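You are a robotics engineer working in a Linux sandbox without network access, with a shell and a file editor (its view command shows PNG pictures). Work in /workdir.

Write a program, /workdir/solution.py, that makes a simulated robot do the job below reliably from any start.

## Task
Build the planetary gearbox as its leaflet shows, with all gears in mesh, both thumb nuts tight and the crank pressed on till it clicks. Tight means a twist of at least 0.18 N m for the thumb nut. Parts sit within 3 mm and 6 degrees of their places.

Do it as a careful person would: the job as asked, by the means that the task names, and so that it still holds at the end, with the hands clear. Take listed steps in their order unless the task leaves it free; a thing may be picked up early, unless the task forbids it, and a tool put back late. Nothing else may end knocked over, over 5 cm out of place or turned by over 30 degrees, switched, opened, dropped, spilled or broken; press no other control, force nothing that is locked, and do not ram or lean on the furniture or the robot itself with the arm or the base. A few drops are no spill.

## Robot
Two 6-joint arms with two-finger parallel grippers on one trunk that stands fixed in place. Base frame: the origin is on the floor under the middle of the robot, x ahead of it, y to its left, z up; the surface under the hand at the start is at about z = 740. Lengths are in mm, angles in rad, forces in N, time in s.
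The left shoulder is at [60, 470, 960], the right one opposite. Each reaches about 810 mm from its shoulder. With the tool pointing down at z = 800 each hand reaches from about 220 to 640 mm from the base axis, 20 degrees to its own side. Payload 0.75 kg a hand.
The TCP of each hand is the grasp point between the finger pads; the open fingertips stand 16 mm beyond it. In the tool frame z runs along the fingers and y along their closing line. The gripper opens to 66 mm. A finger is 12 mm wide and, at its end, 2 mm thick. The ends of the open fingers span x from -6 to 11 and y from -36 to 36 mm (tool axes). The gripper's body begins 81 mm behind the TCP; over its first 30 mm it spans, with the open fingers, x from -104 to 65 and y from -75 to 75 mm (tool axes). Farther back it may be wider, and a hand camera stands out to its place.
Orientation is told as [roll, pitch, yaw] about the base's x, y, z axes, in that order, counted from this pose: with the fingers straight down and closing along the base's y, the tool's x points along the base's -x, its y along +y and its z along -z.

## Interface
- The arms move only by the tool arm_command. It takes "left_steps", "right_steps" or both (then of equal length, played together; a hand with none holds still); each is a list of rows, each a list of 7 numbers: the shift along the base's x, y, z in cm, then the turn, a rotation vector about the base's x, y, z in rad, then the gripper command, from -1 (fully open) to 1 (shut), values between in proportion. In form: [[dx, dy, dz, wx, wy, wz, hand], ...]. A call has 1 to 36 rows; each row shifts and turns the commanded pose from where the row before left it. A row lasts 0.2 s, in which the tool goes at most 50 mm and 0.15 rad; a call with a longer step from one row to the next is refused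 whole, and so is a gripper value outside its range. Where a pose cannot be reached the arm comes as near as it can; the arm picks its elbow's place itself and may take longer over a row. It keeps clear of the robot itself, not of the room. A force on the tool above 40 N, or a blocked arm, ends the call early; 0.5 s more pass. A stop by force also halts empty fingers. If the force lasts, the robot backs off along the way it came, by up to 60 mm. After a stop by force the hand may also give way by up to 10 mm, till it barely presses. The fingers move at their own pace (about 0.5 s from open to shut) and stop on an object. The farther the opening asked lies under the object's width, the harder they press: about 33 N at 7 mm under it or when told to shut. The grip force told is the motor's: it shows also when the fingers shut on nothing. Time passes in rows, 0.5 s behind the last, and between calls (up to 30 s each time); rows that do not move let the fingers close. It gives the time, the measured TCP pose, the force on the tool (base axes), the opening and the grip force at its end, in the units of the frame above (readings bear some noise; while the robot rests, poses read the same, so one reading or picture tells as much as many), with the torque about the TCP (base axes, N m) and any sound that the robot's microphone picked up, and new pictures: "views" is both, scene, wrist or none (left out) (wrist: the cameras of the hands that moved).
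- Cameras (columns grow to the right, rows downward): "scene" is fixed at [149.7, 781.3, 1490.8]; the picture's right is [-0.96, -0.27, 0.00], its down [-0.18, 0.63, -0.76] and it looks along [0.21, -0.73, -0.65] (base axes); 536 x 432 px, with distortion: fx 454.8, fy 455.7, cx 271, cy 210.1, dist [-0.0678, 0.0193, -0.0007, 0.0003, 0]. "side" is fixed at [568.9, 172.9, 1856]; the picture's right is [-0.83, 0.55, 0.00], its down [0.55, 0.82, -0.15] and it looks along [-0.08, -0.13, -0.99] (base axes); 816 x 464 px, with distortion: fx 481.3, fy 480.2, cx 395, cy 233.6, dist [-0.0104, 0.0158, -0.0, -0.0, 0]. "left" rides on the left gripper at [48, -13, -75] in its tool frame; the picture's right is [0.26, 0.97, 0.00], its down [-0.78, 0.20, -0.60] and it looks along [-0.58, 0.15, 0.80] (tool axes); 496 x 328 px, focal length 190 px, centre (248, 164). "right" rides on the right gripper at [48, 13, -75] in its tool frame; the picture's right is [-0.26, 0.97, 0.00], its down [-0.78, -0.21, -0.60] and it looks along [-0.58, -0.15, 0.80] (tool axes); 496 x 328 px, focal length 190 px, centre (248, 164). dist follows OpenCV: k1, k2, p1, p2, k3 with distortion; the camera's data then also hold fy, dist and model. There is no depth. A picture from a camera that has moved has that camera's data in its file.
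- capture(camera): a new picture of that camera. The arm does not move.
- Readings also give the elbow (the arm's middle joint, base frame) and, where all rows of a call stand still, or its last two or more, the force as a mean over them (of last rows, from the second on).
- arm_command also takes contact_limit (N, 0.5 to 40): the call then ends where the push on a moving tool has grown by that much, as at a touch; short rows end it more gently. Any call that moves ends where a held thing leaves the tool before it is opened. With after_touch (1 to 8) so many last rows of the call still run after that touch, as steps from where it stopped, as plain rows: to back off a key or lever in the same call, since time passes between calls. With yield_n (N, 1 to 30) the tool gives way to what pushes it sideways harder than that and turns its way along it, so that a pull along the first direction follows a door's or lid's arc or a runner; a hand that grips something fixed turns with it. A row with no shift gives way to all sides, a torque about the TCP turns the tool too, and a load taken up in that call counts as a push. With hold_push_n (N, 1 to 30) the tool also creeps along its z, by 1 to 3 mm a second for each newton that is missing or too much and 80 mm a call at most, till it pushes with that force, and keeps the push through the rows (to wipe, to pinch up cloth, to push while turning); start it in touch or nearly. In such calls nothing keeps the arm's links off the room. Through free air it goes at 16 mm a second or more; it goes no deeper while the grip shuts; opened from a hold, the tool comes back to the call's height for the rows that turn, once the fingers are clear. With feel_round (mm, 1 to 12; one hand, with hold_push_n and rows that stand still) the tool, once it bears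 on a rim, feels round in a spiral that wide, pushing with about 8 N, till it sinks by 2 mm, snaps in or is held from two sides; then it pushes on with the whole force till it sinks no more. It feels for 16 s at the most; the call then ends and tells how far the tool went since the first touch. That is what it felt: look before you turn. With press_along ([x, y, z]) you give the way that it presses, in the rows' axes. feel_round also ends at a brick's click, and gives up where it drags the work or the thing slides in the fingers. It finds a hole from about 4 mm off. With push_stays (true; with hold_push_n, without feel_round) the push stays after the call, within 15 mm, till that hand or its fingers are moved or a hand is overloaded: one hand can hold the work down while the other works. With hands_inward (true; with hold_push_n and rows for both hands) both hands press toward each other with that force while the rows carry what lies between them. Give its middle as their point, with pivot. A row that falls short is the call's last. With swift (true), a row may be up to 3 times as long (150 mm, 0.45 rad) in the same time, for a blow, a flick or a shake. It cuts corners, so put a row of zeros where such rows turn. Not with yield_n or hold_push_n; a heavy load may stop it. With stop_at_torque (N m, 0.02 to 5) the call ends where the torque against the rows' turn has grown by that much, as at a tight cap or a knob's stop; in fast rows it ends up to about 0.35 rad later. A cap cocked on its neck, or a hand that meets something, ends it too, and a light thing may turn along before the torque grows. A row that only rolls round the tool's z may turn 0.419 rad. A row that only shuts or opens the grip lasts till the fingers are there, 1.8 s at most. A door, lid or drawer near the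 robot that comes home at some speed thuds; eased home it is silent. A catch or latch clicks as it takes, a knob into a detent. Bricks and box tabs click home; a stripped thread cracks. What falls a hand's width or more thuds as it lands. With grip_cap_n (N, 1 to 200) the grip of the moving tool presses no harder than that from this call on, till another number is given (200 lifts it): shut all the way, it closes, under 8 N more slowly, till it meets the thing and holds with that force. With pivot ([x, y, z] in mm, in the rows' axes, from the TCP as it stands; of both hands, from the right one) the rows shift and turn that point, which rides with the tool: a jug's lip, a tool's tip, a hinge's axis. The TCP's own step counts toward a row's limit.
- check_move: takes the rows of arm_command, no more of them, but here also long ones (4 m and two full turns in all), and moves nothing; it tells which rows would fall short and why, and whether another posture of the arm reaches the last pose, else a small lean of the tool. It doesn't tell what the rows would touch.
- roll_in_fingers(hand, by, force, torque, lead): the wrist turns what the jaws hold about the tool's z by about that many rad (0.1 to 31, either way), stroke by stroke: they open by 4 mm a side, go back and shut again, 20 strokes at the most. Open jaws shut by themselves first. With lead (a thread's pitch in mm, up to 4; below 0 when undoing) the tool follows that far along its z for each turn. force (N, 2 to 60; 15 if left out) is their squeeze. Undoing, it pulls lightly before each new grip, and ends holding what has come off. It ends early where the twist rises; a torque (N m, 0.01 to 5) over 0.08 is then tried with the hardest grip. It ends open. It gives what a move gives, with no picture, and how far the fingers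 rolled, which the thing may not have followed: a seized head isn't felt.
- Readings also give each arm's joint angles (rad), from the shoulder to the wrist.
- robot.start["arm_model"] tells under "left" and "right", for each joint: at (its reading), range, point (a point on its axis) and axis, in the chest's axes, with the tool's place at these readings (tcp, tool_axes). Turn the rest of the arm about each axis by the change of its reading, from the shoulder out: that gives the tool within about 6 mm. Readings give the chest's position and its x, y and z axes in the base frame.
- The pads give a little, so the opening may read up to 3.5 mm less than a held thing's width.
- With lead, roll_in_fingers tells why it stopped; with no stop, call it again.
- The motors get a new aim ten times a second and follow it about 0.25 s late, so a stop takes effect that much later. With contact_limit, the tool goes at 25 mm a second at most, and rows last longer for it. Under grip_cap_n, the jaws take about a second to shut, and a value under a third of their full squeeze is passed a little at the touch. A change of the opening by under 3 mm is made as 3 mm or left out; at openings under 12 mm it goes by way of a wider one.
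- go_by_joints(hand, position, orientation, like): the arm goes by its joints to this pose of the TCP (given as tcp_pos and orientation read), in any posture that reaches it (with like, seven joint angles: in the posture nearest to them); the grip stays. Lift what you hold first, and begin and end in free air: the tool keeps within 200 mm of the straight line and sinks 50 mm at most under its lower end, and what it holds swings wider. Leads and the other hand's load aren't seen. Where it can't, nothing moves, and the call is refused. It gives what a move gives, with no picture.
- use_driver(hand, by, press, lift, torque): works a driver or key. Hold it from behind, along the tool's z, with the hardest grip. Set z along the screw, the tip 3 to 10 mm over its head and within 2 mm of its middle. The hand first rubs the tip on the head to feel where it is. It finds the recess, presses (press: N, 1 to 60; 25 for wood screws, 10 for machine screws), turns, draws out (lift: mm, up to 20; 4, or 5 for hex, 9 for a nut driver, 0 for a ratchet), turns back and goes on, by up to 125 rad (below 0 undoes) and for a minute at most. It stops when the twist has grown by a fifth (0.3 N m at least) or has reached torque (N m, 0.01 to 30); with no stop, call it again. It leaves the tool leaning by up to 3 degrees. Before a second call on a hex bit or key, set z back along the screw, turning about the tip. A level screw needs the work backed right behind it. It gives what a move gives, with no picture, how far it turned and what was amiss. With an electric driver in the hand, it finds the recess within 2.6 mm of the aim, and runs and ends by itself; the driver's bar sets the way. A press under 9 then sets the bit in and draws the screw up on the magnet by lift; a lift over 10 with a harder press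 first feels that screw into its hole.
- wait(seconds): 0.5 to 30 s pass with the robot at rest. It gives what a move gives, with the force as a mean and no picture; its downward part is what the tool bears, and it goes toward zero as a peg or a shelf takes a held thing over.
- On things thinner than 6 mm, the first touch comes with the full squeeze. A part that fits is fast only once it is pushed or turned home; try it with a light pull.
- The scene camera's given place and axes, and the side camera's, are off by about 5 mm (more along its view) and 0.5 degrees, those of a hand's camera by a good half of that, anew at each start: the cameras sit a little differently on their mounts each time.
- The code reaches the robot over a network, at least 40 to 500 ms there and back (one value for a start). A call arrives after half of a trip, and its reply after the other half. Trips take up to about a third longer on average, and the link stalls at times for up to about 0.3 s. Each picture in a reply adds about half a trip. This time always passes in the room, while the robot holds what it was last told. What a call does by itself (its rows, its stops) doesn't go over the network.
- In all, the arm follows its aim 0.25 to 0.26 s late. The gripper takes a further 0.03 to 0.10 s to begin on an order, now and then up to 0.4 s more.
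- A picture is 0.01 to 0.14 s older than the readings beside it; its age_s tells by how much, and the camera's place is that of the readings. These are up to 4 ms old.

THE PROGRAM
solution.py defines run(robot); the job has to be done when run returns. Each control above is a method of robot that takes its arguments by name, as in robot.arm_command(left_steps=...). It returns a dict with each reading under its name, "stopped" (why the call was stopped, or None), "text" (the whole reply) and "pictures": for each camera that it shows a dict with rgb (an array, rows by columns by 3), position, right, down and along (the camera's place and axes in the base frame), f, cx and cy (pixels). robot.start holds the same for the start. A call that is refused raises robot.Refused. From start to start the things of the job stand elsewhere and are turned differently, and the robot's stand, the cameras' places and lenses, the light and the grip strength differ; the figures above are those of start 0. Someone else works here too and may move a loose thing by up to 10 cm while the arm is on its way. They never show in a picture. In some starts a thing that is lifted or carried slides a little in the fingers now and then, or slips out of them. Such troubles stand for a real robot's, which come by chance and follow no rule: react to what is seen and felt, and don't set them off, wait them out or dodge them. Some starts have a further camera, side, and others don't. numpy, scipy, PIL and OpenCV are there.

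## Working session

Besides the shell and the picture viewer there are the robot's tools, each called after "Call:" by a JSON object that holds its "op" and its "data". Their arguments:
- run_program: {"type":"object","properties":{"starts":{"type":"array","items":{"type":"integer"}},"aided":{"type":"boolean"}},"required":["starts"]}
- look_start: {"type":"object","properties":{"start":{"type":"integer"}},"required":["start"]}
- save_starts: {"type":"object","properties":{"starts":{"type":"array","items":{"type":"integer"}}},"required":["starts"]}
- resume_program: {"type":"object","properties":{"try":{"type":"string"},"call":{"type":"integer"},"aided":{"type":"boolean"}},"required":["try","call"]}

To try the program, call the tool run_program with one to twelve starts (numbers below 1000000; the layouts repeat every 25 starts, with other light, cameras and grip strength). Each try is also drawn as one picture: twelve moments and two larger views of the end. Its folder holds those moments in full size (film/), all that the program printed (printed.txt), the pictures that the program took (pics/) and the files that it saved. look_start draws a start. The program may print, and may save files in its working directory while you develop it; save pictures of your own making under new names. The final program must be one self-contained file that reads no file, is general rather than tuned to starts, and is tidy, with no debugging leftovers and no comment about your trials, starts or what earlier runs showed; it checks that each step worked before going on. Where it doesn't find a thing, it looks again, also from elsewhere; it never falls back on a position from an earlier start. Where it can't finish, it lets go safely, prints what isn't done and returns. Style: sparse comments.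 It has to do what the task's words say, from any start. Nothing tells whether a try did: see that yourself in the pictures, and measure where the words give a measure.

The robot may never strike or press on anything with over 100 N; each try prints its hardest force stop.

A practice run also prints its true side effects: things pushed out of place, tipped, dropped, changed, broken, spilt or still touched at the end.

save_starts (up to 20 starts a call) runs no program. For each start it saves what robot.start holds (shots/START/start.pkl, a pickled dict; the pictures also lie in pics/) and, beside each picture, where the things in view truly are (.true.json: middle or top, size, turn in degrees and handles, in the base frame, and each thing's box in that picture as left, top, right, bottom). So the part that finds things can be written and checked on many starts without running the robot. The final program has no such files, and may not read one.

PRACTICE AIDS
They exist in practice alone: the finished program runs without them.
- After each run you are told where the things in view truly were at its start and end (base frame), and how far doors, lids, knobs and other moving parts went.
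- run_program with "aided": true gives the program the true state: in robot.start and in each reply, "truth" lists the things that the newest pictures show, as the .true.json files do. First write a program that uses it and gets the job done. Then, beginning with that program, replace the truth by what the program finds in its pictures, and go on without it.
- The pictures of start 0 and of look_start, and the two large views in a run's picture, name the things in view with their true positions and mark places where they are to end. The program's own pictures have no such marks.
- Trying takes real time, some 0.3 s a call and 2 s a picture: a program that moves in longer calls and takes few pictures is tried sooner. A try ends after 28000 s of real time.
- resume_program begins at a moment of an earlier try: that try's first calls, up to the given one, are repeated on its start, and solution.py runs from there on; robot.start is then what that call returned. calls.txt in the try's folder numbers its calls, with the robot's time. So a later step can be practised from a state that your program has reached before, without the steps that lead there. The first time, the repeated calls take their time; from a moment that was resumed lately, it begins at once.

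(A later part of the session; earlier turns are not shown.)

```bash
cd /workdir; ls; ls src dev; wc -l src/*; cat dev/mk.sh; cat src/e_arm.py
```

```text
__pycache__
dev
pics
runs
shots
solution.py
src
start0
dev:
an9.py
bw.py
cal5.pkl
cal5.py
cal5b.py
catch.py
cfg.py
cmd.py
cmd2.py
cmd3.py
crop.py
det.pkl
det.py
dims.py
dims2.out
dims2.py
dims3.py
dry.py
dry2.py
ed.py
edge.py
fing.pkl
fing0.py
fing1.py
fits.py
gos.py
home.py
hy.py
hy2.py
hy3.py
hyst.npy
hyst.py
hyst2.py
jt.py
kin.py
lag.py
lagc.py
layouts.py
lib.py
loc.py
mk.sh
names.py
odd.py
onestud.py
ov.py
pl.py
pl2.py
plot.py
pnp0.py
prof.py
refit.py
rel.py
resurvey.py
seg.py
sheet.py
short.py
show.py
so.py
src_v1
src_v2
src_v3
src_v4
src_v5
stage.py
stiff.py
summ.py
t1.py
t2.py
t3.py
t4.py
t5.py
t6.py
t7.py
t8.py
t9.py
tri.py
tw.py
tw2.py
txt.py
v
walk.py
wrap.py
x1.py
x_lib.py
zoom.py

src:
a_geom.py
b_shape.py
c_parts.py
d_vision.py
e_arm.py
f_find.py
g_bench.py
h_job.py
   97 src/a_geom.py
  134 src/b_shape.py
   50 src/c_parts.py
  160 src/d_vision.py
  285 src/e_arm.py
  224 src/f_find.py
  382 src/g_bench.py
  436 src/h_job.py
 1768 total
#!/bin/bash
cd /workdir; cat src/[a-z]_*.py "$@" > solution.py; python3 -m py_compile solution.py && wc -l solution.py


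# ---------------------------------------------------------------- the hand

OPEN, TIP = 66.0, 16.0
SEEN_AT = np.array([0.0, -0.48, 1.0])


def prism(profile, y0, y1):
    return np.array([[x, y, z] for y in (y0, y1) for x, z in profile], float)


# Convex blocks in the tool's axes; a finger's y counts from its pad.
FINGER = [np.vstack([prism([(-2.5, 16), (8, 16)], 0, 1.6), prism([(-21.5, -40), (19.5, -40)], 5.3, 25)]),
          prism([(19, -39), (25, -47), (27.6, -52), (27.6, -57), (24, -60.5), (19, -61), (-24, -61), (-21.5, -40)], 6, 25),
          prism([(20, -60), (22, -78), (-24, -78), (-24, -60)], 6, 26)]
BODY = [prism([(-40, -79), (40, -79), (40, -150), (-40, -150)], -76, 76),
        prism([(-104, -81), (-40, -81), (-40, -150), (-110, -150)], -28, 28),
        prism([(38, -70), (66, -78), (70, -130), (38, -130)], -36, 36)]
FINGER_PLANES, BODY_PLANES = ([np.unique(ConvexHull(b).equations.round(4), axis=0) for b in part] for part in (FINGER, BODY))


def hand_gap(T, width, points, enough=15.0):
    """How far the points stay from the hand with its tool at T."""
    P = apply(inv(T), points)
    P[:, 1] = np.abs(P[:, 1])
    beside = P[(P[:, 1] < width / 2 + 26 + enough) & (np.abs(P[:, 0]) < 28 + enough) & (P[:, 2] < TIP + enough)] - [0, width / 2, 0]
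    behind = P[P[:, 2] < enough - 70]
    low = apply(T, np.vstack(BODY))[:, 2].min() - TABLE - 10
    return min(low, *((Q @ planes[:, :3].T + planes[:, 3]).max(1).min(initial=enough)
                      for Q, blocks in ((beside, FINGER_PLANES), (behind, BODY_PLANES)) for planes in blocks))


class FingerLines:
    """The long straight edges of the open fingers, as the hand's camera sees them."""
    paint = "black"

    def __init__(self, width):
        rows = []
        for a, b, out in (([8.95, 3.07, 12], [15.5, 16.69, -20], 1), ([-4.07, 0.6, 11], [-18.15, 4.34, -30], -1)):
            for side in (-1, 1):
                P = (np.linspace(a, b, 32) + [0, width / 2, 0]) * [1, side, 1]
                rows.append(np.c_[P, np.tile(np.r_[unit(P[-1] - P[0]), out, 0.5 * out * side, 0], (32, 1))])
        self.rows = np.vstack(rows)

    def outline(self, eye):
        return self.rows[:, :3], self.rows[:, 3:6], self.rows[:, 6:], np.ones(len(self.rows), bool)


# ---------------------------------------------------------------- the arms

class Trouble(Exception):
    pass


class Arm:
    """One arm. Poses are true ones as far as its calibration knows; q are joint readings."""
    LOW = np.array([-2.9, -1.7, 0.4, -2.9, 0.16, -2.98])
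    HIGH = np.array([2.9, 1.21, 2.95, 2.9, 2.12, 2.98])
    PLAY = np.array([5.5, 12.5, 5, 2, 2, 4.5]) * 1e-3
    STIFFNESS = np.array([150, 200, 170, 100, 150, 10])
    # Doubts of the calibration: joint zeros, the shoulder's place, the hand's seat.
    DOUBT = np.r_[np.full(6, 2.5 * DEG), np.full(3, 3.0), np.full(3, 1.5), np.full(3, 0.4 * DEG)]

    def __init__(self, robot, name):
        self.robot, self.name = robot, name
        self.side = -1 if name == "left" else 1
        self.shoulder = np.array([60.0, -470.0 * self.side, 960.0])
        self.errors = np.zeros(len(self.DOUBT))
        self.grip, self.clicked = -1.0, False
        # The held part, its grasp, its pose in the tool's frame as last seen and as gripped, and where it lay.
        self.held = self.grasp = self.carried = self.gripped = self.taken_from = None
        self.take(robot.start)
        self.mount = self.told_mount = inv(self.reading) @ Picture(robot.start["pictures"][name]).read
        self.forget_aim()

    def take(self, reply):
        turn = Rotation.from_euler("xyz", reply[self.name + "_orientation"]).as_matrix()
        self.reading = pose(reply[self.name + "_tcp_pos"], turn @ DOWN)
        self.q = self.joints(self.reading)
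        self.width = reply[self.name + "_gripper_width"]
        self.force = np.array(reply[self.name + "_ft_force"])
        self.twist = -np.dot(reply[self.name + "_ft_torque"], self.reading[:3, 2])
        self.clicked |= any(sound in str(reply.get("heard")) for sound in ("snap", "click"))
        self.reply = reply

    @staticmethod
    def lifted(q):
        """The aim that leaves the joints at q under the arm's own weight."""
        upper, fore = 60 * np.cos(q[1]) + 300 * np.sin(q[1]), 300 * np.sin(q[1] + q[2])
        return q - 1e-3 * np.array([0, 0.065 * (upper + fore) - 9, 0.04 * fore - 4, 0, 0, 0])

    def forget_aim(self, lost=False):
        """After a stop the robot aims at where the arm is, or else the aim is lost till the next free move.
        The lag is each joint's, falling and rising."""
        self.aim, self.lag, self.lost = self.lifted(self.q), np.array([self.PLAY, -self.PLAY]), lost

    def forward(self, q):
        R = rot_z(self.side * q[0]) @ rot_y(q[1])
        p = self.shoulder + R @ [60, 0, 300]
        R = R @ rot_y(q[2])
        wrist = p + 300 * R[:, 2]
        R = R @ rot_z(self.side * q[3]) @ rot_y(q[4]) @ rot_z(self.side * q[5])
        return pose(wrist + 200 * R[:, 2], R)

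    def joints(self, T):
        w = T[:3, 3] - 200 * T[:3, 2] - self.shoulder
        upper, crook = np.hypot(60, 300), np.arctan2(60, 300)
        bend = np.arccos(np.clip((w @ w - upper ** 2 - 300 ** 2) / (600 * upper), -1, 1))
        lift = np.arctan2(norm(w[:2]), w[2]) - np.arctan2(300 * np.sin(bend), upper + 300 * np.cos(bend))
        M = (rot_z(heading(w)) @ rot_y(lift + bend)).T @ T[:3, :3]
        return np.array([self.side * heading(w), lift - crook, bend + crook, self.side * heading(M[:, 2]),
                         np.arccos(np.clip(M[2, 2], -1, 1)), self.side * np.arctan2(M[2, 1], -M[2, 0])])

    def tool_at(self, q, errors=None):
        e = self.errors if errors is None else errors
        return nudged(shifted(self.forward(q + e[:6]), e[6:9]), e[9:15])

    @property
    def tool(self):
        return self.tool_at(self.q)

    def solve(self, T):
        e = self.errors
        return self.joints(shifted(T, -e[6:9]) @ inv(nudged(np.eye(4), e[9:15]))) - e[:6]

    def room(self, T):
        """How far the joints stay from their ends at T, in rad; below zero it is out of reach."""
        q = self.solve(T)
        return min((q - self.LOW).min(), (self.HIGH - q).min())

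    def straight(self, q0, q1, shares):
        p0, p1 = self.forward(q0)[:3, 3], self.forward(q1)[:3, 3]
        return [self.joints(pose(p0 + s * (p1 - p0), self.forward(q0 + s * (q1 - q0))[:3, :3])) for s in shares]

    def path(self, poses, pace):
        """Joint readings row by row, straight from pose to pose and eased at both ends."""
        rows, q0 = [], self.q
        for T in poses:
            q1 = self.solve(T)
            move = offset(self.forward(q0), self.forward(q1))
            n = int(max(norm(move[:3]) / pace, norm(move[3:]) / 0.11, abs(q1[5] - q0[5]) / 0.11)) + 1
            steps = np.r_[0.4, np.ones(n - 1), 0.7, 0.3] if n > 1 else np.ones(1)
            rows += self.straight(q0, q1, np.cumsum(steps) / steps.sum())
            q0 = q1
        return rows

    def go(self, *poses, pace=32.0, free=True, **options):
        """Moves through the poses, aiming beyond each joint's friction. Tells why it stopped, if it did."""
        aims, last, way = [], self.q, np.zeros(6)
        for q in self.path(poses, pace):
            moves = np.abs(q - last) > 4e-4
            way = np.where(moves, np.sign(q - last), way)
            last = np.where(moves, q, last)
            aims.append(self.lifted(q) - self.lag.mean(0) + way * (self.lag[0] - self.lag[1]) / 2)
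        before = self.q
        stopped = self.play(aims, **options)
        if free and not stopped:
            self.learn(way, np.abs(self.q - before).max() > 0.05)
        return stopped

    def learn(self, way, far):
        if far:
            self.lag = 0.4 * self.lag + 0.6 * np.array([self.PLAY, -self.PLAY])
        seen = self.lifted(self.q) - self.aim
        miss = seen - np.select([way < 0, way > 0], self.lag, np.clip(seen, *self.lag[::-1]))
        if self.lost or norm(offset(self.forward(self.q), self.forward(self.q - miss))[:3]) > 14:
            self.aim, self.lost = self.aim + miss, False
            return
        self.lag = self.lag + miss * (0.3 if far else np.where([way < 0, way > 0], 0.45, 0.2)) * (way != 0)
        middle = self.lag.mean(0)
        play = np.clip((self.lag[0] - self.lag[1]) / 2, 0.4 * self.PLAY, 1.8 * self.PLAY)
        self.lag = np.array([middle + play, middle - play])

    def play(self, aims, still=1, **options):
        rows, A = [], self.forward(self.aim)
        for q in aims:
            B = self.forward(q)
            shift, turn = B[:3, 3] - A[:3, 3], rotvec(B[:3, :3] @ A[:3, :3].T)
            n = int(max(norm(shift) / 48, norm(turn) / 0.145)) + 1
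            rows += [[*(shift / n / 10), *(turn / n), self.grip]] * n
            A = B
        rows += [[0, 0, 0, 0, 0, 0, self.grip]] * still
        for k in range(0, len(rows), 36):
            self.take(self.robot.arm_command(**{self.name + "_steps": rows[k:k + 36]}, **options))
            short = next((why for key, why in self.reply.items() if "out of reach" in key), None)
            if self.reply["stopped"] or short:
                self.forget_aim(lost=bool(short))
                return self.reply["stopped"] or short
        self.aim = aims[-1] if aims else self.aim
        return None

    def roll(self, angle, **options):
        """Turns the tool about its z by the last joint alone."""
        n = int(abs(angle) / 0.144) + 1
        return self.play([self.aim + np.eye(6)[5] * self.side * angle * k / n for k in range(1, n + 1)], **options)

    def rolled(self, T, angle):
        """T turned about its z till the last joint stands at that angle."""
        return T @ pose(R=rot_z(angle - self.side * self.solve(T)[5]))

    def rest(self, T=None, push=0.0):
        """Aims so that the arm would rest at T, or where it is, pushing straight down with that force."""
        q = self.q if T is None else self.solve(T)
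        lever = np.array([self.forward(q + step)[2, 3] for step in 1e-3 * np.eye(6)]) - self.forward(q)[2, 3]
        return self.play([self.lifted(q) - self.lag.mean(0) - push * lever / self.STIFFNESS], still=2)

    def feel(self):
        """Feels round for the way down, and tells whether it came to bear."""
        bears = self.play([], still=5, hold_push_n=5, feel_round=4)
        if not bears:
            self.forget_aim(lost=True)
            self.go(shifted(self.tool, 30 * UP), pace=8, free=False)
        return bool(bears)

    def miss(self, T):
        return T[:3, 3] - self.tool[:3, 3]

    def descend(self, T, across=0.6, height=1.2, tries=7):
        """Comes down to T again and again till it is met, so that the joints bear the way they will go on."""
        for _ in range(tries):
            miss = self.miss(T)
            if norm(miss[:2]) < across and abs(miss[2]) < height and norm(offset(self.tool, T)[3:]) < 0.02:
                break
            stopped = self.go(shifted(T, 9 * UP), T, pace=5)
            if stopped:
                raise Trouble(f"the {self.name} hand was stopped: {stopped}")

    def set_opening(self, width):
        self.grip = float(np.clip(1 - 2 * width / OPEN, -1, 1))

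    def open_to(self, width, **options):
        self.set_opening(width)
        return self.play([], still=3, **options)

    def look(self):
        return self.view(self.robot.capture(camera=self.name)["pictures"][self.name])

    def view(self, shot):
        """A picture of the hand's camera, with its place and with the fingers masked."""
        pic = Picture(shot)
        pic.arm, pic.q = self, self.joints(pic.read @ inv(self.told_mount))
        hidden = np.zeros(pic.free.shape, np.uint8)
        for side in (-1, 1):
            for block, margin in zip(FINGER, (4, 9, 12)):
                uv = pic.project(apply(inv(self.mount), (block + [0, self.width / 2, 0]) * [1, side, 1]))
                hull = cv2.convexHull(np.clip(uv, -3000, 3000).round().astype(np.int32))
                cv2.fillConvexPoly(hidden, hull, 1)
                cv2.polylines(hidden, [hull], True, 1, margin)
        pic.free = 1 - hidden.astype(np.float32)
        v, u = np.nonzero(pic.free[::4, ::4])
        eye = pic.eye
        rays = pic.rays(4 * np.c_[u, v]) @ eye[:3, :3].T
        x = eye[0, 3] + rays[:, 0] * (eye[2, 3] - TABLE) / np.maximum(-rays[:, 2], 1e-3)
        near = (x > 250) & (x < 660)
        if near.sum() > 400:
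            pic.balance(pic.raw[4 * v[near], 4 * u[near]])
        return pic

    def eye(self, q, errors=None):
        return self.tool_at(q, errors) @ self.mount

    def find_mount(self, shots):
        """Where the camera sits, from how the open fingers show in its pictures."""
        lines, told = [(FingerLines(self.width), np.eye(4))], inv(self.told_mount)
        spread, found = [3, 3, 3, 0.001, 0.001, 0.001], []
        for shot in shots:
            pic = Picture(shot)
            fits = [fit_pose(pic, lines, nudged(told, [x, y, 0, 0, 0, 0]), spread, reaches=(10, 5, 2), prior=told)
                    for x, y in ((0, 0), (4, 0), (-4, 0), (0, 4), (0, -4))]
            best = max(fits, key=lambda fit: fit.score)
            if best.score > 0.55:
                found.append(offset(told, best.T))
        if found:
            self.mount = inv(nudged(told, np.median(found, 0)))

    def viewpoint(self, point, distance, turn=0.0, lean=0.0):
        """A tool pose within reach that shows the point clear of the fingers, or None."""
        out = heading(point - self.shoulder)
        for tilt in np.arange(lean, 56 * DEG, 5 * DEG):
            R = rot_z(out) @ rot_y(-tilt) @ rot_z(turn - out) @ DOWN
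            T = pose(point - R @ apply(self.mount, distance * unit(SEEN_AT)), R)
            if self.room(T) > 0.05:
                return T
        return None
```

```bash
cd /workdir; cat src/g_bench.py src/h_job.py
```

```text
# ---------------------------------------------------------------- the bench

LEANS = (0, 12, -12, 22, -22, 29, -29, 35, -35, 40, -40, 44, -44, -48)


class Part:
    """A part with its pose T. Once it is built in, seat is its pose on the base."""

    def __init__(self, name, footing, rest=0):
        self.name, self.shape, self.seat, self.done = name, SHAPES[name], None, name == "base"
        self.lay(footing, rest)

    def lay(self, footing, rest):
        self.T, self.rest = footing @ RESTS[self.name][rest], rest

    @property
    def footing(self):
        return self.T @ inv(RESTS[self.name][self.rest])

    @property
    def middle(self):
        return apply(self.T, (self.shape.low + self.shape.high) / 2)

    @property
    def points(self):
        return apply(self.T, self.shape.skin)


def holds(name, rest):
    """Where the fingertips can take a part: their middle, the closing direction and the width."""
    if name == "ring":
        return [(polar(48.6, a) + 10 * UP, a, 11.5) for a in np.arange(5, 360, 10) * DEG if abs(np.sin(a)) > 0.7]
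    if name in CARRIERS:
        height = 13.2 if name == "green" else 15.8
        return [(polar(10.6, a) + height * UP, a, 53.2) for a in np.arange(3) * 2 * PI / 3]
    if name == "bridge":
        return [(np.array([x, 0, 1.5]), PI / 2, 36.0) for x in (0, -20, 20)]
    if name == "crank" and rest:
        side = RESTS[name][rest][1, 2]
        return [(np.array([15.1, 5 * side, 3]), 0.0, 54.0), (np.array([0, 6 * side, 4]), PI / 2, 12.0)]
    if name == "crank":
        return [(np.array([0, 0, 3.5]), PI / 2, 24.0)]
    height, width = dict(base=(40, 10), bearing=(1.5, 24), planet=(7, 33), sun=(16.5, 18), nut=(4, 25))[name]
    return [(height * UP, a, width) for a in np.arange(15, 180, 30 if name == "planet" else 15) * DEG]


def spare_holds(name):
    """Holds that are only good for moving a part on the table: a carrier's pins."""
    pins = PINS if name in CARRIERS else ()
    return [(pin + (SHAPES[name].high[2] - 10) * UP, a, 10.0) for pin in pins for a in np.arange(0, 180, 20) * DEG]


class Grasp:
    """A way to hold a part; T is the tool's pose in the part's frame."""

    def __init__(self, arm, part, middle, closing, width, lean):
        rise = 4 * np.cos(lean) + 5.25 * abs(np.sin(lean))
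        pads = pose(middle + rise * UP, rot_z(closing - PI / 2) @ DOWN @ rot_y(lean))
        self.T = inv(RESTS[part.name][part.rest]) @ pads @ pose([0 if part.name == "nut" and not lean else -2.6, 0, 4 - TIP])
        self.arm, self.width, self.lean, self.cost = arm, width, lean, 0.0
        self.opening = min(width + 14, OPEN)


class Bench:
    """What is on the table, and how to look at it, pick it up and put it down."""

    def __init__(self, robot):
        self.robot = robot
        self.arms = [Arm(robot, name) for name in ("left", "right")]
        self.parts, self.groups, self.leaflet = [], [], np.zeros((0, 3))
        self.active, self.put_area, self.sweeps = None, None, 0

    def named(self, name):
        return [part for part in self.parts if part.name == name]

    @property
    def base(self):
        bases = self.named("base")
        if not bases:
            raise Trouble("the base wasn't found")
        return bases[0]

    def built(self, name=None):
        return [part for part in self.parts if part.seat is not None and name in (None, part.name)]

    def loose(self, name=None):
        return [part for part in self.parts if part.seat is None and part.name != "base" and name in (None, part.name)]

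    def obstacles(self, near, without=(), within=190.0):
        points = np.vstack([self.leaflet] + [part.points for part in self.parts if part not in without])
        return points[norm(points[:, :2] - near[:2], axis=1) < within]

    def screens(self, near, without=()):
        return [(p.shape, p.T) for p in self.parts if p not in without and norm(p.middle - near) < 130]

    # ------------------------------------------------ getting about

    def use(self, arm):
        """Only one arm works at a time; the other waits at its side."""
        if self.active not in (None, arm):
            self.park(self.active)
        self.active = arm

    def park(self, arm):
        self.travel(arm, pose([300, -450 * arm.side, 940], DOWN))

    def aloft(self, arm, T, height):
        T = shifted(T, UP * max(height - T[2, 3], 0))
        for _ in range(40):
            if arm.room(T) > 0 and T[0, 3] < 610:
                break
            T = shifted(T, 6 * unit((arm.shoulder - T[:3, 3]) * [1, 1, 0]))
        return T

    def travel(self, arm, T, **options):
        """Goes to T over everything on the way."""
        a, b = arm.tool[:3, 3], T[:3, 3]
        hang, spread = TIP + 4, 60.0
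        if arm.held:
            hang = max(hang, a[2] - apply(arm.tool @ arm.carried, arm.held.shape.skin)[:, 2].min())
            spread = max(spread, norm(apply(arm.carried, arm.held.shape.skin)[:, :2], axis=1).max())
        points = np.vstack([p.points for p in self.parts if p is not arm.held] + [[*a[:2], TABLE + 25]])
        along = np.clip((points - a)[:, :2] @ (b - a)[:2] / max(norm((b - a)[:2]) ** 2, 1), 0, 1)
        beside = norm((points - a - along[:, None] * (b - a))[:, :2], axis=1)
        height = points[beside < spread + 60, 2].max() + hang + 14
        for _ in range(6):
            start, end = (arm.solve(self.aloft(arm, U, height)) for U in (arm.tool, T))
            way = [arm.tool_at(q) for q in arm.straight(start, end, np.linspace(0, 1, 14)[1:-1])]
            if all(hand_gap(U, OPEN, self.obstacles(U[:3, 3], [arm.held])) > 6 for U in way):
                break
            height += 15
        stopped = arm.go(self.aloft(arm, arm.tool, height), self.aloft(arm, T, height), T, **options)
        if stopped:
            raise Trouble(f"the {arm.name} arm was stopped on its way: {stopped}")

    # ------------------------------------------------ looking

    def scan(self, arm, points, distance=270.0):
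        self.use(arm)
        arm.set_opening(OPEN)
        pics = []
        for k, point in enumerate(points):
            T = arm.viewpoint(point, distance, arm.side * (0.6 if k % 2 else 0.16), max(point[0] - 480, 0) * 0.002)
            if T is not None:
                self.travel(arm, T)
                pics.append(arm.look())
        return pics

    def sweep(self):
        pics, shift = [], (0, 45, -45)[self.sweeps % 3]
        self.sweeps += 1
        for arm in self.arms:
            rows = [(x, 410) for x in range(290, 700, 100)] + [(x, 90) for x in range(690, 200, -100)]
            pics += self.scan(arm, [np.array([x - abs(shift) / 2, shift - arm.side * y - 20, TABLE]) for x, y in rows])
        return pics

    def survey(self):
        """Finds all parts, the leaflet and the usable table, and calibrates the arms on the parts."""
        for arm in self.arms:
            self.use(arm)
            arm.open_to(OPEN)
            self.park(arm)
            arm.find_mount([self.robot.start["pictures"][arm.name], arm.look().shot])
        pics = self.search(calibrated=False)
        ys = np.vstack([self.base.points] + [part.points for part in self.parts])[:, 1]
        self.put_area = np.array([[max(find_edge(pics), 245), ys.min() - 10], [640, ys.max() + 10]])
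        sheet = find_leaflet(pics)
        ys = np.arange(-LEAFLET_HALF - 8, LEAFLET_HALF + 9, 8) if sheet is not None else np.arange(-400, 401, 8)
        face = [[0.55 * z - 3, y, z] for y in ys for z in np.arange(0, 270, 12)]
        self.leaflet = apply(flat_pose(680, 0) if sheet is None else sheet, face)

    def search(self, calibrated=True):
        """Looks all over the table for the parts that aren't built in, from new places while some are missing."""
        built = self.built() if len(self.built()) > 1 else []
        wanted = {name: n - sum(part.name == name for part in built) for name, n in COUNT.items()}
        names, pics, sightings = [name for name in wanted if wanted[name]], [], []
        for _ in range(3):
            new = self.sweep()
            for pic in new if built else ():
                pic.hide(np.vstack([part.points for part in built]))
            if not pics and not calibrated:
                rough = [seen for pic in new for seen in detect(pic, names, 10)]
                for gate in (35, 18):
                    calibrate(self.arms, choose(gather(rough, gate), wanted))
            pics += new
            sightings += [seen for pic in new for seen in detect(pic, names, 3)]
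            groups = choose(gather(sightings, 14), wanted)
            footings = calibrate(self.arms, groups + self.groups)
            if len(groups) == sum(wanted.values()):
                break
        self.parts = built + [Part(g[0].name, footing, g[0].rest) for g, footing in zip(groups, footings)]
        self.groups += groups
        return pics

    def inspect(self, arm, part, doubt=2.0):
        """Looks for a loose part where it is thought to be, and notes where it is."""
        pic, screens = arm.look(), self.screens(part.middle, [part])
        doubt = 0.25 if part.name == "bearing" else doubt
        seen = max((sight(pic, part.name, part.footing, part.rest, doubt, reaches, screens) for reaches in ((3, 2), (8, 4, 2))),
                   key=lambda s: s.fit.score)
        if seen.fit.score < 0.42 or seen.fit.share < 0.3:
            return None
        part.lay(seen.T, seen.rest)
        return seen

    # ------------------------------------------------ picking and putting

    def reach_cost(self, arm, T, opening, others, rise=45.0, least=1.5):
        """How awkward it is to bring the hand down to T; infinite where it can't be done."""
        room = min(arm.room(T), arm.room(shifted(T, rise * UP)))
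        gap = min(hand_gap(T, opening, others), hand_gap(shifted(T, 45 * UP), OPEN, others)) if room > 0.02 else 0
        return 12 / (gap + 1.5 - least) + 0.1 / room + 0.3 * abs(arm.solve(T)[5]) if gap > least else np.inf

    def grasps(self, part, leans=(0,)):
        """The feasible grasps of a loose part, the best first."""
        others, own, found = self.obstacles(part.middle, [part]), part.points, []
        places = holds(part.name, part.rest) + (spare_holds(part.name) if leans == LEANS else [])
        for arm, (middle, closing, width), flip, lean in itertools.product(self.arms, places, (0, PI), leans):
            grasp = Grasp(arm, part, middle, closing + flip, width, lean * DEG)
            T = part.T @ grasp.T
            grasp.cost = self.reach_cost(arm, T, grasp.opening, others) + abs(lean) / 15 + 0.04 * norm(middle[:2])
            if grasp.cost < np.inf and hand_gap(T, grasp.opening, own) > 0.5:
                found.append(grasp)
        return sorted(found, key=lambda grasp: grasp.cost)

    def pick(self, part, grasp):
        """Closes the fingers on the part."""
        arm, planned = grasp.arm, part.T
        self.use(arm)
        arm.set_opening(OPEN)
        self.travel(arm, shifted(part.T @ grasp.T, 45 * UP))
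        seen = [self.inspect(arm, part)]
        if not seen[0] or norm(offset(planned, part.T)[:3]) > 15:
            raise Trouble(f"the {part.name} isn't where it was")
        arm.set_opening(grasp.opening)
        for k, height in enumerate((16, 0, 0)):
            target = shifted(self.levelled(part, planned) @ grasp.T, height * UP)
            if k == 2 and norm(arm.miss(target)[:2]) < 1.8:
                break
            arm.descend(target, *((0.8, 1.0) if height == 0 else (1.2, 2.5)))
            seen.append(self.inspect(arm, part, 1.0))
        if part.name != "bearing":
            self.groups.append([s for s in seen if s])
        arm.taken_from = self.levelled(part, planned)
        self.close_on(part, grasp)
        arm.carried = arm.gripped = inv(arm.tool) @ arm.taken_from
        arm.carried[1, 3] = inv(grasp.T)[1, 3]

    def close_on(self, part, grasp):
        """Shuts the fingers, and once more a little higher if they catch something wider."""
        arm = grasp.arm
        arm.open_to(0)
        if arm.width > grasp.width + 5:
            arm.open_to(grasp.opening)
            arm.descend(shifted(arm.tool, 1.6 * UP), 0.8, 0.6)
            arm.open_to(0)
        if abs(arm.width - grasp.width) > 5:
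            self.let_go(arm, grasp.opening)
            raise Trouble(f"the {part.name} wasn't gripped")
        arm.held, arm.grasp = part, grasp

    def levelled(self, part, like):
        """The part's pose, lying flat and turned as much like the given pose as its symmetry allows."""
        footing, rest = part.footing, RESTS[part.name][part.rest]
        yaw = yaw_of(like @ inv(rest))
        yaw += wrap(yaw_of(footing) - yaw, PERIOD[part.name] or 1e-9)
        return flat_pose(*footing[:3, 3], yaw) @ rest

    def let_go(self, arm, opening, rise=45.0):
        """Opens the fingers, from higher up if they are hemmed in, and lifts the hand."""
        arm.rest()
        for _ in range(3):
            arm.open_to(opening)
            if arm.width > opening - 2.5:
                break
            arm.open_to(0)
            arm.go(shifted(arm.tool, 3.5 * UP), free=False)
        arm.held = None
        arm.go(self.aloft(arm, arm.tool, arm.tool[2, 3] + rise), pace=15)

    def check_hold(self, arm, pic):
        """Refits the held part in the fingers, where it may have slid or swung."""
        part, pads = arm.held, pose([2.6, 0, TIP - 4])
        if arm.width < 3:
            arm.held = None
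            raise Trouble(f"the {part.name} slipped out of the fingers")
        held, T = [(part.shape, inv(pads) @ arm.gripped)], inv(arm.mount) @ pads
        fit = fit_pose(pic, held, T, [1, 1, 1, 0.01, 0.01, 0.04], reaches=(5, 3, 2))
        slid = max((fit_pose(pic, held, nudged(T, [x, 0, z, 0, swing, 0]), [4, 1, 4, 0.02, 0.15, 0.05], prior=T)
                    for x, z, swing in ((0, 0, 0), (-3, 0, 0), (3, 0, 0), (0, 4, 0), (0, 0, 0.2), (0, 0, -0.2))), key=lambda f: f.score)
        if slid.score > max(fit.score + 0.1, 0.4):
            arm.carried = arm.gripped = arm.mount @ slid.T @ held[0][1]
        elif fit.score > 0.3:
            arm.carried = arm.mount @ fit.T @ held[0][1]
        part.T = arm.tool @ arm.carried

    def lower(self, arm, T):
        """Lowers the tool to T in short steps, and tells how far above it something stopped it."""
        while True:
            height = max(-arm.miss(T)[2] - 8, -2.5)
            arm.go(shifted(T, height * UP), pace=4, free=False)
            if height < -2 or -arm.miss(T)[2] > height + 4.5:
                return -arm.miss(T)[2]

    def put(self, arm, T):
        """Puts the held part down on the table, at the pose T unless it has slid in the fingers."""
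        part, tool = arm.held, T @ arm.grasp.T
        self.travel(arm, shifted(tool, 25 * UP))
        self.check_hold(arm, arm.look())
        lowest = min(apply(tool @ arm.carried, part.shape.skin)[:, 2].min(), apply(tool, [2.6, 0, TIP])[2])
        if self.lower(arm, shifted(tool, (TABLE - lowest) * UP)) > 12:
< truncated lines 314-505 >
...ef takers(self, part):
        """The arms that could seat this part."""
        upright = Part(part.name, part.footing)
        grasps = [Grasp(arm, upright, middle, closing + flip, width, 0)
                  for arm in self.arms for middle, closing, width in holds(part.name, 0) for flip in (0, PI)]
        return [arm for arm in self.arms
                if any(self.best_seat(part, arm, g.T, g.width + 5)[0] < np.inf for g in grasps if g.arm is arm)] or self.arms

    def plan_fit(self, parts):
        """The best way to take one of these parts straight to its seat: the part and its grasp, or None."""
        plans = []
        for part in parts:
            grasps = [] if part.rest else self.grasps(part)
            for arm in self.arms:
                for grasp in [g for g in grasps if g.arm is arm][:1 if PERIOD[part.name] < 1 else 6]:
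                    plans.append((grasp.cost + self.best_seat(part, arm, grasp.T, grasp.width + 5)[0], part, grasp))
        cost, *plan = min(plans, key=lambda plan: plan[0], default=[np.inf])
        return plan if cost < np.inf else None

    def fetch(self, name):
        """Takes a part of this kind in a grasp that can seat it, after moving or turning it where need be."""
        for _ in range(5):
            parts = self.loose(name)
            if not parts:
                raise Trouble(f"the {name} wasn't found")
            plan = self.plan_fit(parts)
            if plan:
                self.pick(*plan)
                return plan
            part = min(parts, key=lambda p: min((g.cost for g in self.grasps(p, LEANS)), default=np.inf))
            if not part.rest:
                self.move_aside(part, lambda p: self.plan_fit([p]), self.takers(part))
            elif self.tipping_grasps(part):
                self.tip_up(part)
            else:
                self.move_aside(part, self.tipping_grasps, self.arms)
        raise Trouble(f"the {name} can't be taken to its seat")

    def tipping_grasps(self, part):
        return [g for g in self.grasps(part, (-44, -36, -29, 38, 29, 21)) if g.T[2, 2] < -0.3 and abs(g.T[0, 1]) > 0.9]

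    def tip_up(self, part):
        """Turns the crank from its side onto its underside."""
        side = np.sign(RESTS[part.name][part.rest][2, 1])
        tips = [side * a * DEG for a in (0, 9, 18, 27)]
        grasp, T = self.plan_move(part, self.tipping_grasps(part), lambda p: self.plan_fit([p]), self.takers(part), tips=tips)
        self.pick(part, grasp)
        self.put(grasp.arm, T)
        part.lay(on_table(part.T), 0)
        if not self.inspect(grasp.arm, part):
            raise Trouble("the crank didn't stand up")

    # ------------------------------------------------ fitting

    def place_gearbox(self, T):
        for part in self.built():
            part.T = T @ part.seat

    def match_gearbox(self, pic, T, reaches=(7, 4, 2)):
        """The fit of the base and of what is fixed to it, near the pose T."""
        back = inv(pic.eye)
        level = back @ flat_pose(*T[:3, 3], yaw_of(T))
        fixed = [part for part in self.built() if part.done and part.name in ("base", "ring", "bridge")]
        screens = [(part.shape, level @ part.seat) for part in self.built() if part not in fixed]
        screens += [(part.shape, back @ part.T) for part in [pic.arm.held] if part]
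        return fit_pose(pic, [(part.shape, part.seat) for part in fixed], level, [6, 6, 2, 0.008, 0.008, 0.1], screens, reaches)

    def find_gearbox(self, pic, guesses, tries):
        """Places the gearbox by the picture, trying ever farther round the guesses while nothing fits well."""
        fit = max((self.match_gearbox(pic, T, (5, 3, 2)) for T in guesses), key=lambda fit: fit.score)
        least = max(fit.score + 0.08, 0.38)
        for k, (shift, T) in enumerate(itertools.islice(itertools.product(SHIFTS, guesses), tries)):
            if fit.score > (0.47 if k < 60 else 0.36):
                break
            other = self.match_gearbox(pic, T @ shift)
            fit = other if other.score > max(least, fit.score) else fit
        if fit.score < 0.3:
            raise Trouble("the base isn't where it was")
        self.place_gearbox(pic.eye @ fit.T)

    def refind_gearbox(self):
        """Looks for the gearbox from farther off."""
        was = self.base.T
        pic = self.scan(self.handiest_arm(pose(was[:3, 3] + 100 * UP, DOWN)), [self.base.middle])[0]
        plates = [T for T, _, _ in candidates(pic, "base", np.clip([was[:2, 3] - 150, was[:2, 3] + 150], *AREA))]
        self.find_gearbox(pic, [was] + [flat_pose(*T[:2, 3], yaw=yaw_of(was) + wrap(yaw_of(T) - yaw_of(was), PI)) for T in plates], 1500)

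    def locate(self, arm, guesses=()):
        """Refits the gearbox, the turn of its top stage and the held part. Gives the picture."""
        pic = arm.look()
        if arm.held:
            self.check_hold(arm, pic)
        self.find_gearbox(pic, [self.base.T, *guesses], 300)
        if self.built("green") and not self.built("sun"):
            self.match_stage(pic)
        return pic

    def match_stage(self, pic):
        """Finds how far the top carrier has turned; its planets roll along in their ring."""
        carrier = (self.built("red") or self.built("green"))[0]
        stage = [carrier] + [planet for planet in self.built("planet") if planet.seat[2, 3] > carrier.seat[2, 3] + 5]
        back = inv(pic.eye)
        screens = [(p.shape, back @ p.T) for p in self.built() + [pic.arm.held] if p and p not in stage]

        def seats(turn):
            return [flat_pose(0, 0, 0, turn) @ p.seat @ flat_pose(0, 0, 0, 0 if p is carrier else -3 * turn) for p in stage]
        scores = {turn: fit_pose(pic, [(p.shape, seat) for p, seat in zip(stage, seats(turn))], back @ self.base.T,
                                 [0.3, 0.3, 0.3, 0.003, 0.003, 0.001], screens, (2,)).score for turn in np.arange(-9, 10) * DEG}
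        turn = max(scores, key=scores.get)
        if scores[turn] > 0.3:
            for part, seat in zip(stage, seats(turn)):
                part.seat = seat
            self.place_gearbox(self.base.T)

    def nearest_seat(self, name, seat):
        return min(self.seats(name), key=lambda other: norm(offset(seat, other) * [1, 1, 1, 30, 30, 30]))

    def line_up(self, part, grasp):
        """Brings the held part just over its guide. Gives its seat."""
        arm, entry = grasp.arm, ENTRY[part.name][len(self.built(part.name))]
        seat = self.best_seat(part, arm, inv(arm.carried), grasp.width + 5)[1]

        def target(height):
            return shifted(self.base.T @ seat, (entry + height) * UP) @ inv(arm.carried)
        self.travel(arm, self.aloft(arm, target(25), TABLE + 125))
        for height, across in ((14, 1.5), (4.5, 0.8), (4.5, 0.5)):
            self.locate(arm)
            seat = self.nearest_seat(part.name, seat)
            if arm.room(target(height)) < -0.1 or target(height)[2, 2] > -np.cos(13 * DEG):
                raise Trouble(f"the {part.name} has turned too far in the fingers")
            arm.descend(target(height), across, 2)
        return seat

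    def insert(self, part, grasp):
        """Lowers the held part to its seat, feeling for the way where it catches. Gives that seat.
        A nut is rather lined up anew, since its stud would be dragged along."""
        arm, entry = grasp.arm, ENTRY[part.name][len(self.built(part.name))]
        for tries in range(6):
            seat = self.line_up(part, grasp)
            others = self.obstacles(self.base.middle, [part])
            for drop in DROPS.get(part.name, [0]):
                T = self.base.T @ shifted(seat, drop * UP) @ inv(arm.carried)
                if hand_gap(T, grasp.width + 5, others) > 0.5:
                    break
            slack = min(4, entry - drop - 4)
            if self.lower(arm, T) > slack and (part.name == "nut" and tries < 3 or not arm.feel()):
                continue
            miss = arm.miss(T)
            if -miss[2] < slack and norm(miss[:2]) < ASIDE.get(part.name, 4.5):
                if miss[2] > 2 and hand_gap(shifted(T, -miss[2] * UP), grasp.width + 5, others) < 0.5:
                    arm.go(shifted(arm.tool, (miss[2] - 1) * UP), pace=3, free=False)
                return seat
        raise Trouble(f"the {part.name} doesn't go in")

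    def is_seated(self, arm, part):
        """Looks whether a built part stands on its seat."""
        pic = self.locate(arm)
        back = inv(pic.eye)
        screens = [(shape, back @ T) for shape, T in self.screens(part.middle, [part])]
        fits = {z: fit_pose(pic, [(part.shape, np.eye(4))], back @ shifted(part.T, z * UP), [0.7, 0.7, 4, 0.03, 0.03, 0.15], screens, (5, 3, 2))
                for z in (0, 6, 13)}
        fit = fits[max(fits, key=lambda z: fits[z].score - 0.004 * z)]
        off = offset(part.T, pic.eye @ fit.T)
        return fit.score > 0.33 and norm(off[:2]) < 2.8 and off[2] < LEEWAY.get(part.name, 4.5)

    def fit(self, name):
        """Puts a part of this kind on its seat, and takes it up again if it isn't seen there."""
        if len(self.built()) < 2:
            self.bring_base()
        part, grasp = self.fetch(name)
        arm = grasp.arm
        for _ in range(3):
            part.seat = self.insert(part, grasp)
            part.T = self.base.T @ part.seat
            left_at = inv(self.base.T) @ arm.tool
            self.let_go(arm, grasp.width + 5, TABLE + 115 - part.T[2, 3])
            if self.is_seated(arm, part):
                return part
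            part.seat = None
            arm.descend(self.base.T @ left_at, 1.0, tries=3)
            self.close_on(part, grasp)
        raise Trouble(f"the {name} doesn't stay on its seat")

    def build(self, name):
        """Adds the next part of this kind, or goes on with the one that was begun."""
        part = next((part for part in self.built(name) if not part.done), None) or self.fit(name)
        if name == "nut":
            self.screw_down(part)
        if name == "crank":
            self.press_on(part)
        part.done = True

    # ------------------------------------------------ nuts and crank

    def handiest_arm(self, T):
        arm = max(self.arms, key=lambda arm: min(arm.room(arm.rolled(shifted(T, z * UP), 0)) for z in (0, 25)) + 0.1 * (arm is self.active))
        self.use(arm)
        return arm

    def screw_down(self, nut):
        """Turns the nut down its stud, stroke by stroke, till it is tight."""
        def over_nut(height):
            return pose(apply(self.base.T, [*nut.seat[:2, 3], 86 + TIP + height]), DOWN)
        arm, drags, peaks, stopped, guesses = self.handiest_arm(over_nut(0)), [], [], None, []
        arm.set_opening(39)
        self.travel(arm, arm.rolled(over_nut(25), 0))
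        self.locate(arm)
        for _ in range(22):
            arm.go(arm.rolled(over_nut(4), -STROKE))
            drags.append(-arm.twist)
            self.locate(arm, guesses)
            arm.descend(arm.rolled(over_nut(0), -STROKE), 0.7, 1.5)
            arm.rest(arm.rolled(over_nut(0), -STROKE))
            arm.open_to(0)
            if abs(arm.width - 24.5) > 4:
                self.let_go(arm, 39)
                raise Trouble("the nut wasn't gripped")
            if stopped:
                peaks.append(self.tighten(arm, np.mean(drags)))
                guesses = [turned(self.base.T, -a * DEG * UP, nut.T[:3, 3]) for a in (7, 14, 21, 28, 35)]
                if max(peaks) > max(TWIST - 0.02 * len(peaks), 0.21):
                    self.let_go(arm, 39, 20)
                    self.locate(arm, guesses)
                    return
            if not stopped or peaks[-1] < 0.06:
                stopped = arm.roll(STROKE - arm.side * arm.q[5], still=0, stop_at_torque=0.12)
            self.let_go(arm, 39, 4)
        raise Trouble("the nut doesn't get tight")

    @staticmethod
    def tighten(arm, drag):
        """Turns on in small steps while the twist grows, bearing down so that the base stays put.
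        Gives the most twist that the nut took."""
        arm.rest(push=9)
        twists, means = [], [0.0]
        for step in range(60):
            arm.roll(0.03)
            twists.append(arm.twist - drag)
            means.append(sum(twists[-4:]) / 4)
            if means[-1] > TWIST or step > np.argmax(means) + 8:
                break
        return max(means)

    def press_on(self, crank):
        """Presses on the hub with a fingertip on either side of the shaft, till it clicks."""
        def over_hub(height):
            return crank.T @ pose([0, 0, 12.5 + height], DOWN) @ pose([-2.6, 0, -TIP])
        arm = self.active if self.active.room(over_hub(20)) > 0.02 else self.handiest_arm(over_hub(0))
        arm.set_opening(17)
        self.travel(arm, over_hub(20))
        for height in (8, 4, 3):
            self.locate(arm)
            arm.descend(over_hub(height), 0.5, 1.5)
        arm.clicked = False
        self.lower(arm, over_hub(0))
        for push in range(8, 44, 3):
            if arm.clicked or arm.rest(over_hub(0), push):
                break
        arm.rest(over_hub(0))
        arm.go(over_hub(30), pace=10)
        if not arm.clicked:
            raise Trouble("the crank didn't click")

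    # ------------------------------------------------ the whole job

    def free_hands(self):
        for arm in self.arms:
            if arm.held and arm.width > 3:
                self.put(arm, arm.taken_from)
            arm.held = None

    def recover(self):
        """Frees the hands and looks at everything anew."""
        self.free_hands()
        if len(self.built()) > 1:
            self.refind_gearbox()
        for part in self.built():
            if not part.done:
                over = pose([*part.T[:2, 3], TABLE + 135], DOWN)
                arm = self.handiest_arm(over)
                self.travel(arm, self.aloft(arm, arm.rolled(over, 0), 0))
                if not self.is_seated(arm, part):
                    part.seat = None
        self.search()

    def attempt(self, step):
        for tries in range(7):
            try:
                if tries:
                    self.recover()
                return step()
            except (Trouble, self.robot.Refused) as error:
                trouble = error
        raise Trouble(trouble)

    def retire(self):
        for action in (self.free_hands, *(functools.partial(self.park, arm) for arm in self.arms)):
            try:
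                action()
            except (Trouble, self.robot.Refused) as trouble:
                print(f"While clearing the hands: {trouble}.")


def run(robot):
    job = Job(robot)
    to_do = [("finding the parts", job.survey), ("placing the base", job.bring_base)]
    to_do += [(f"the {name}", functools.partial(job.build, name)) for name in ORDER]
    try:
        while to_do:
            job.attempt(to_do[0][1])
            del to_do[0]
    except Trouble as trouble:
        print(f"Stopped because {trouble}. Not done: {', '.join(what for what, _ in to_do)}.")
    job.retire()
```

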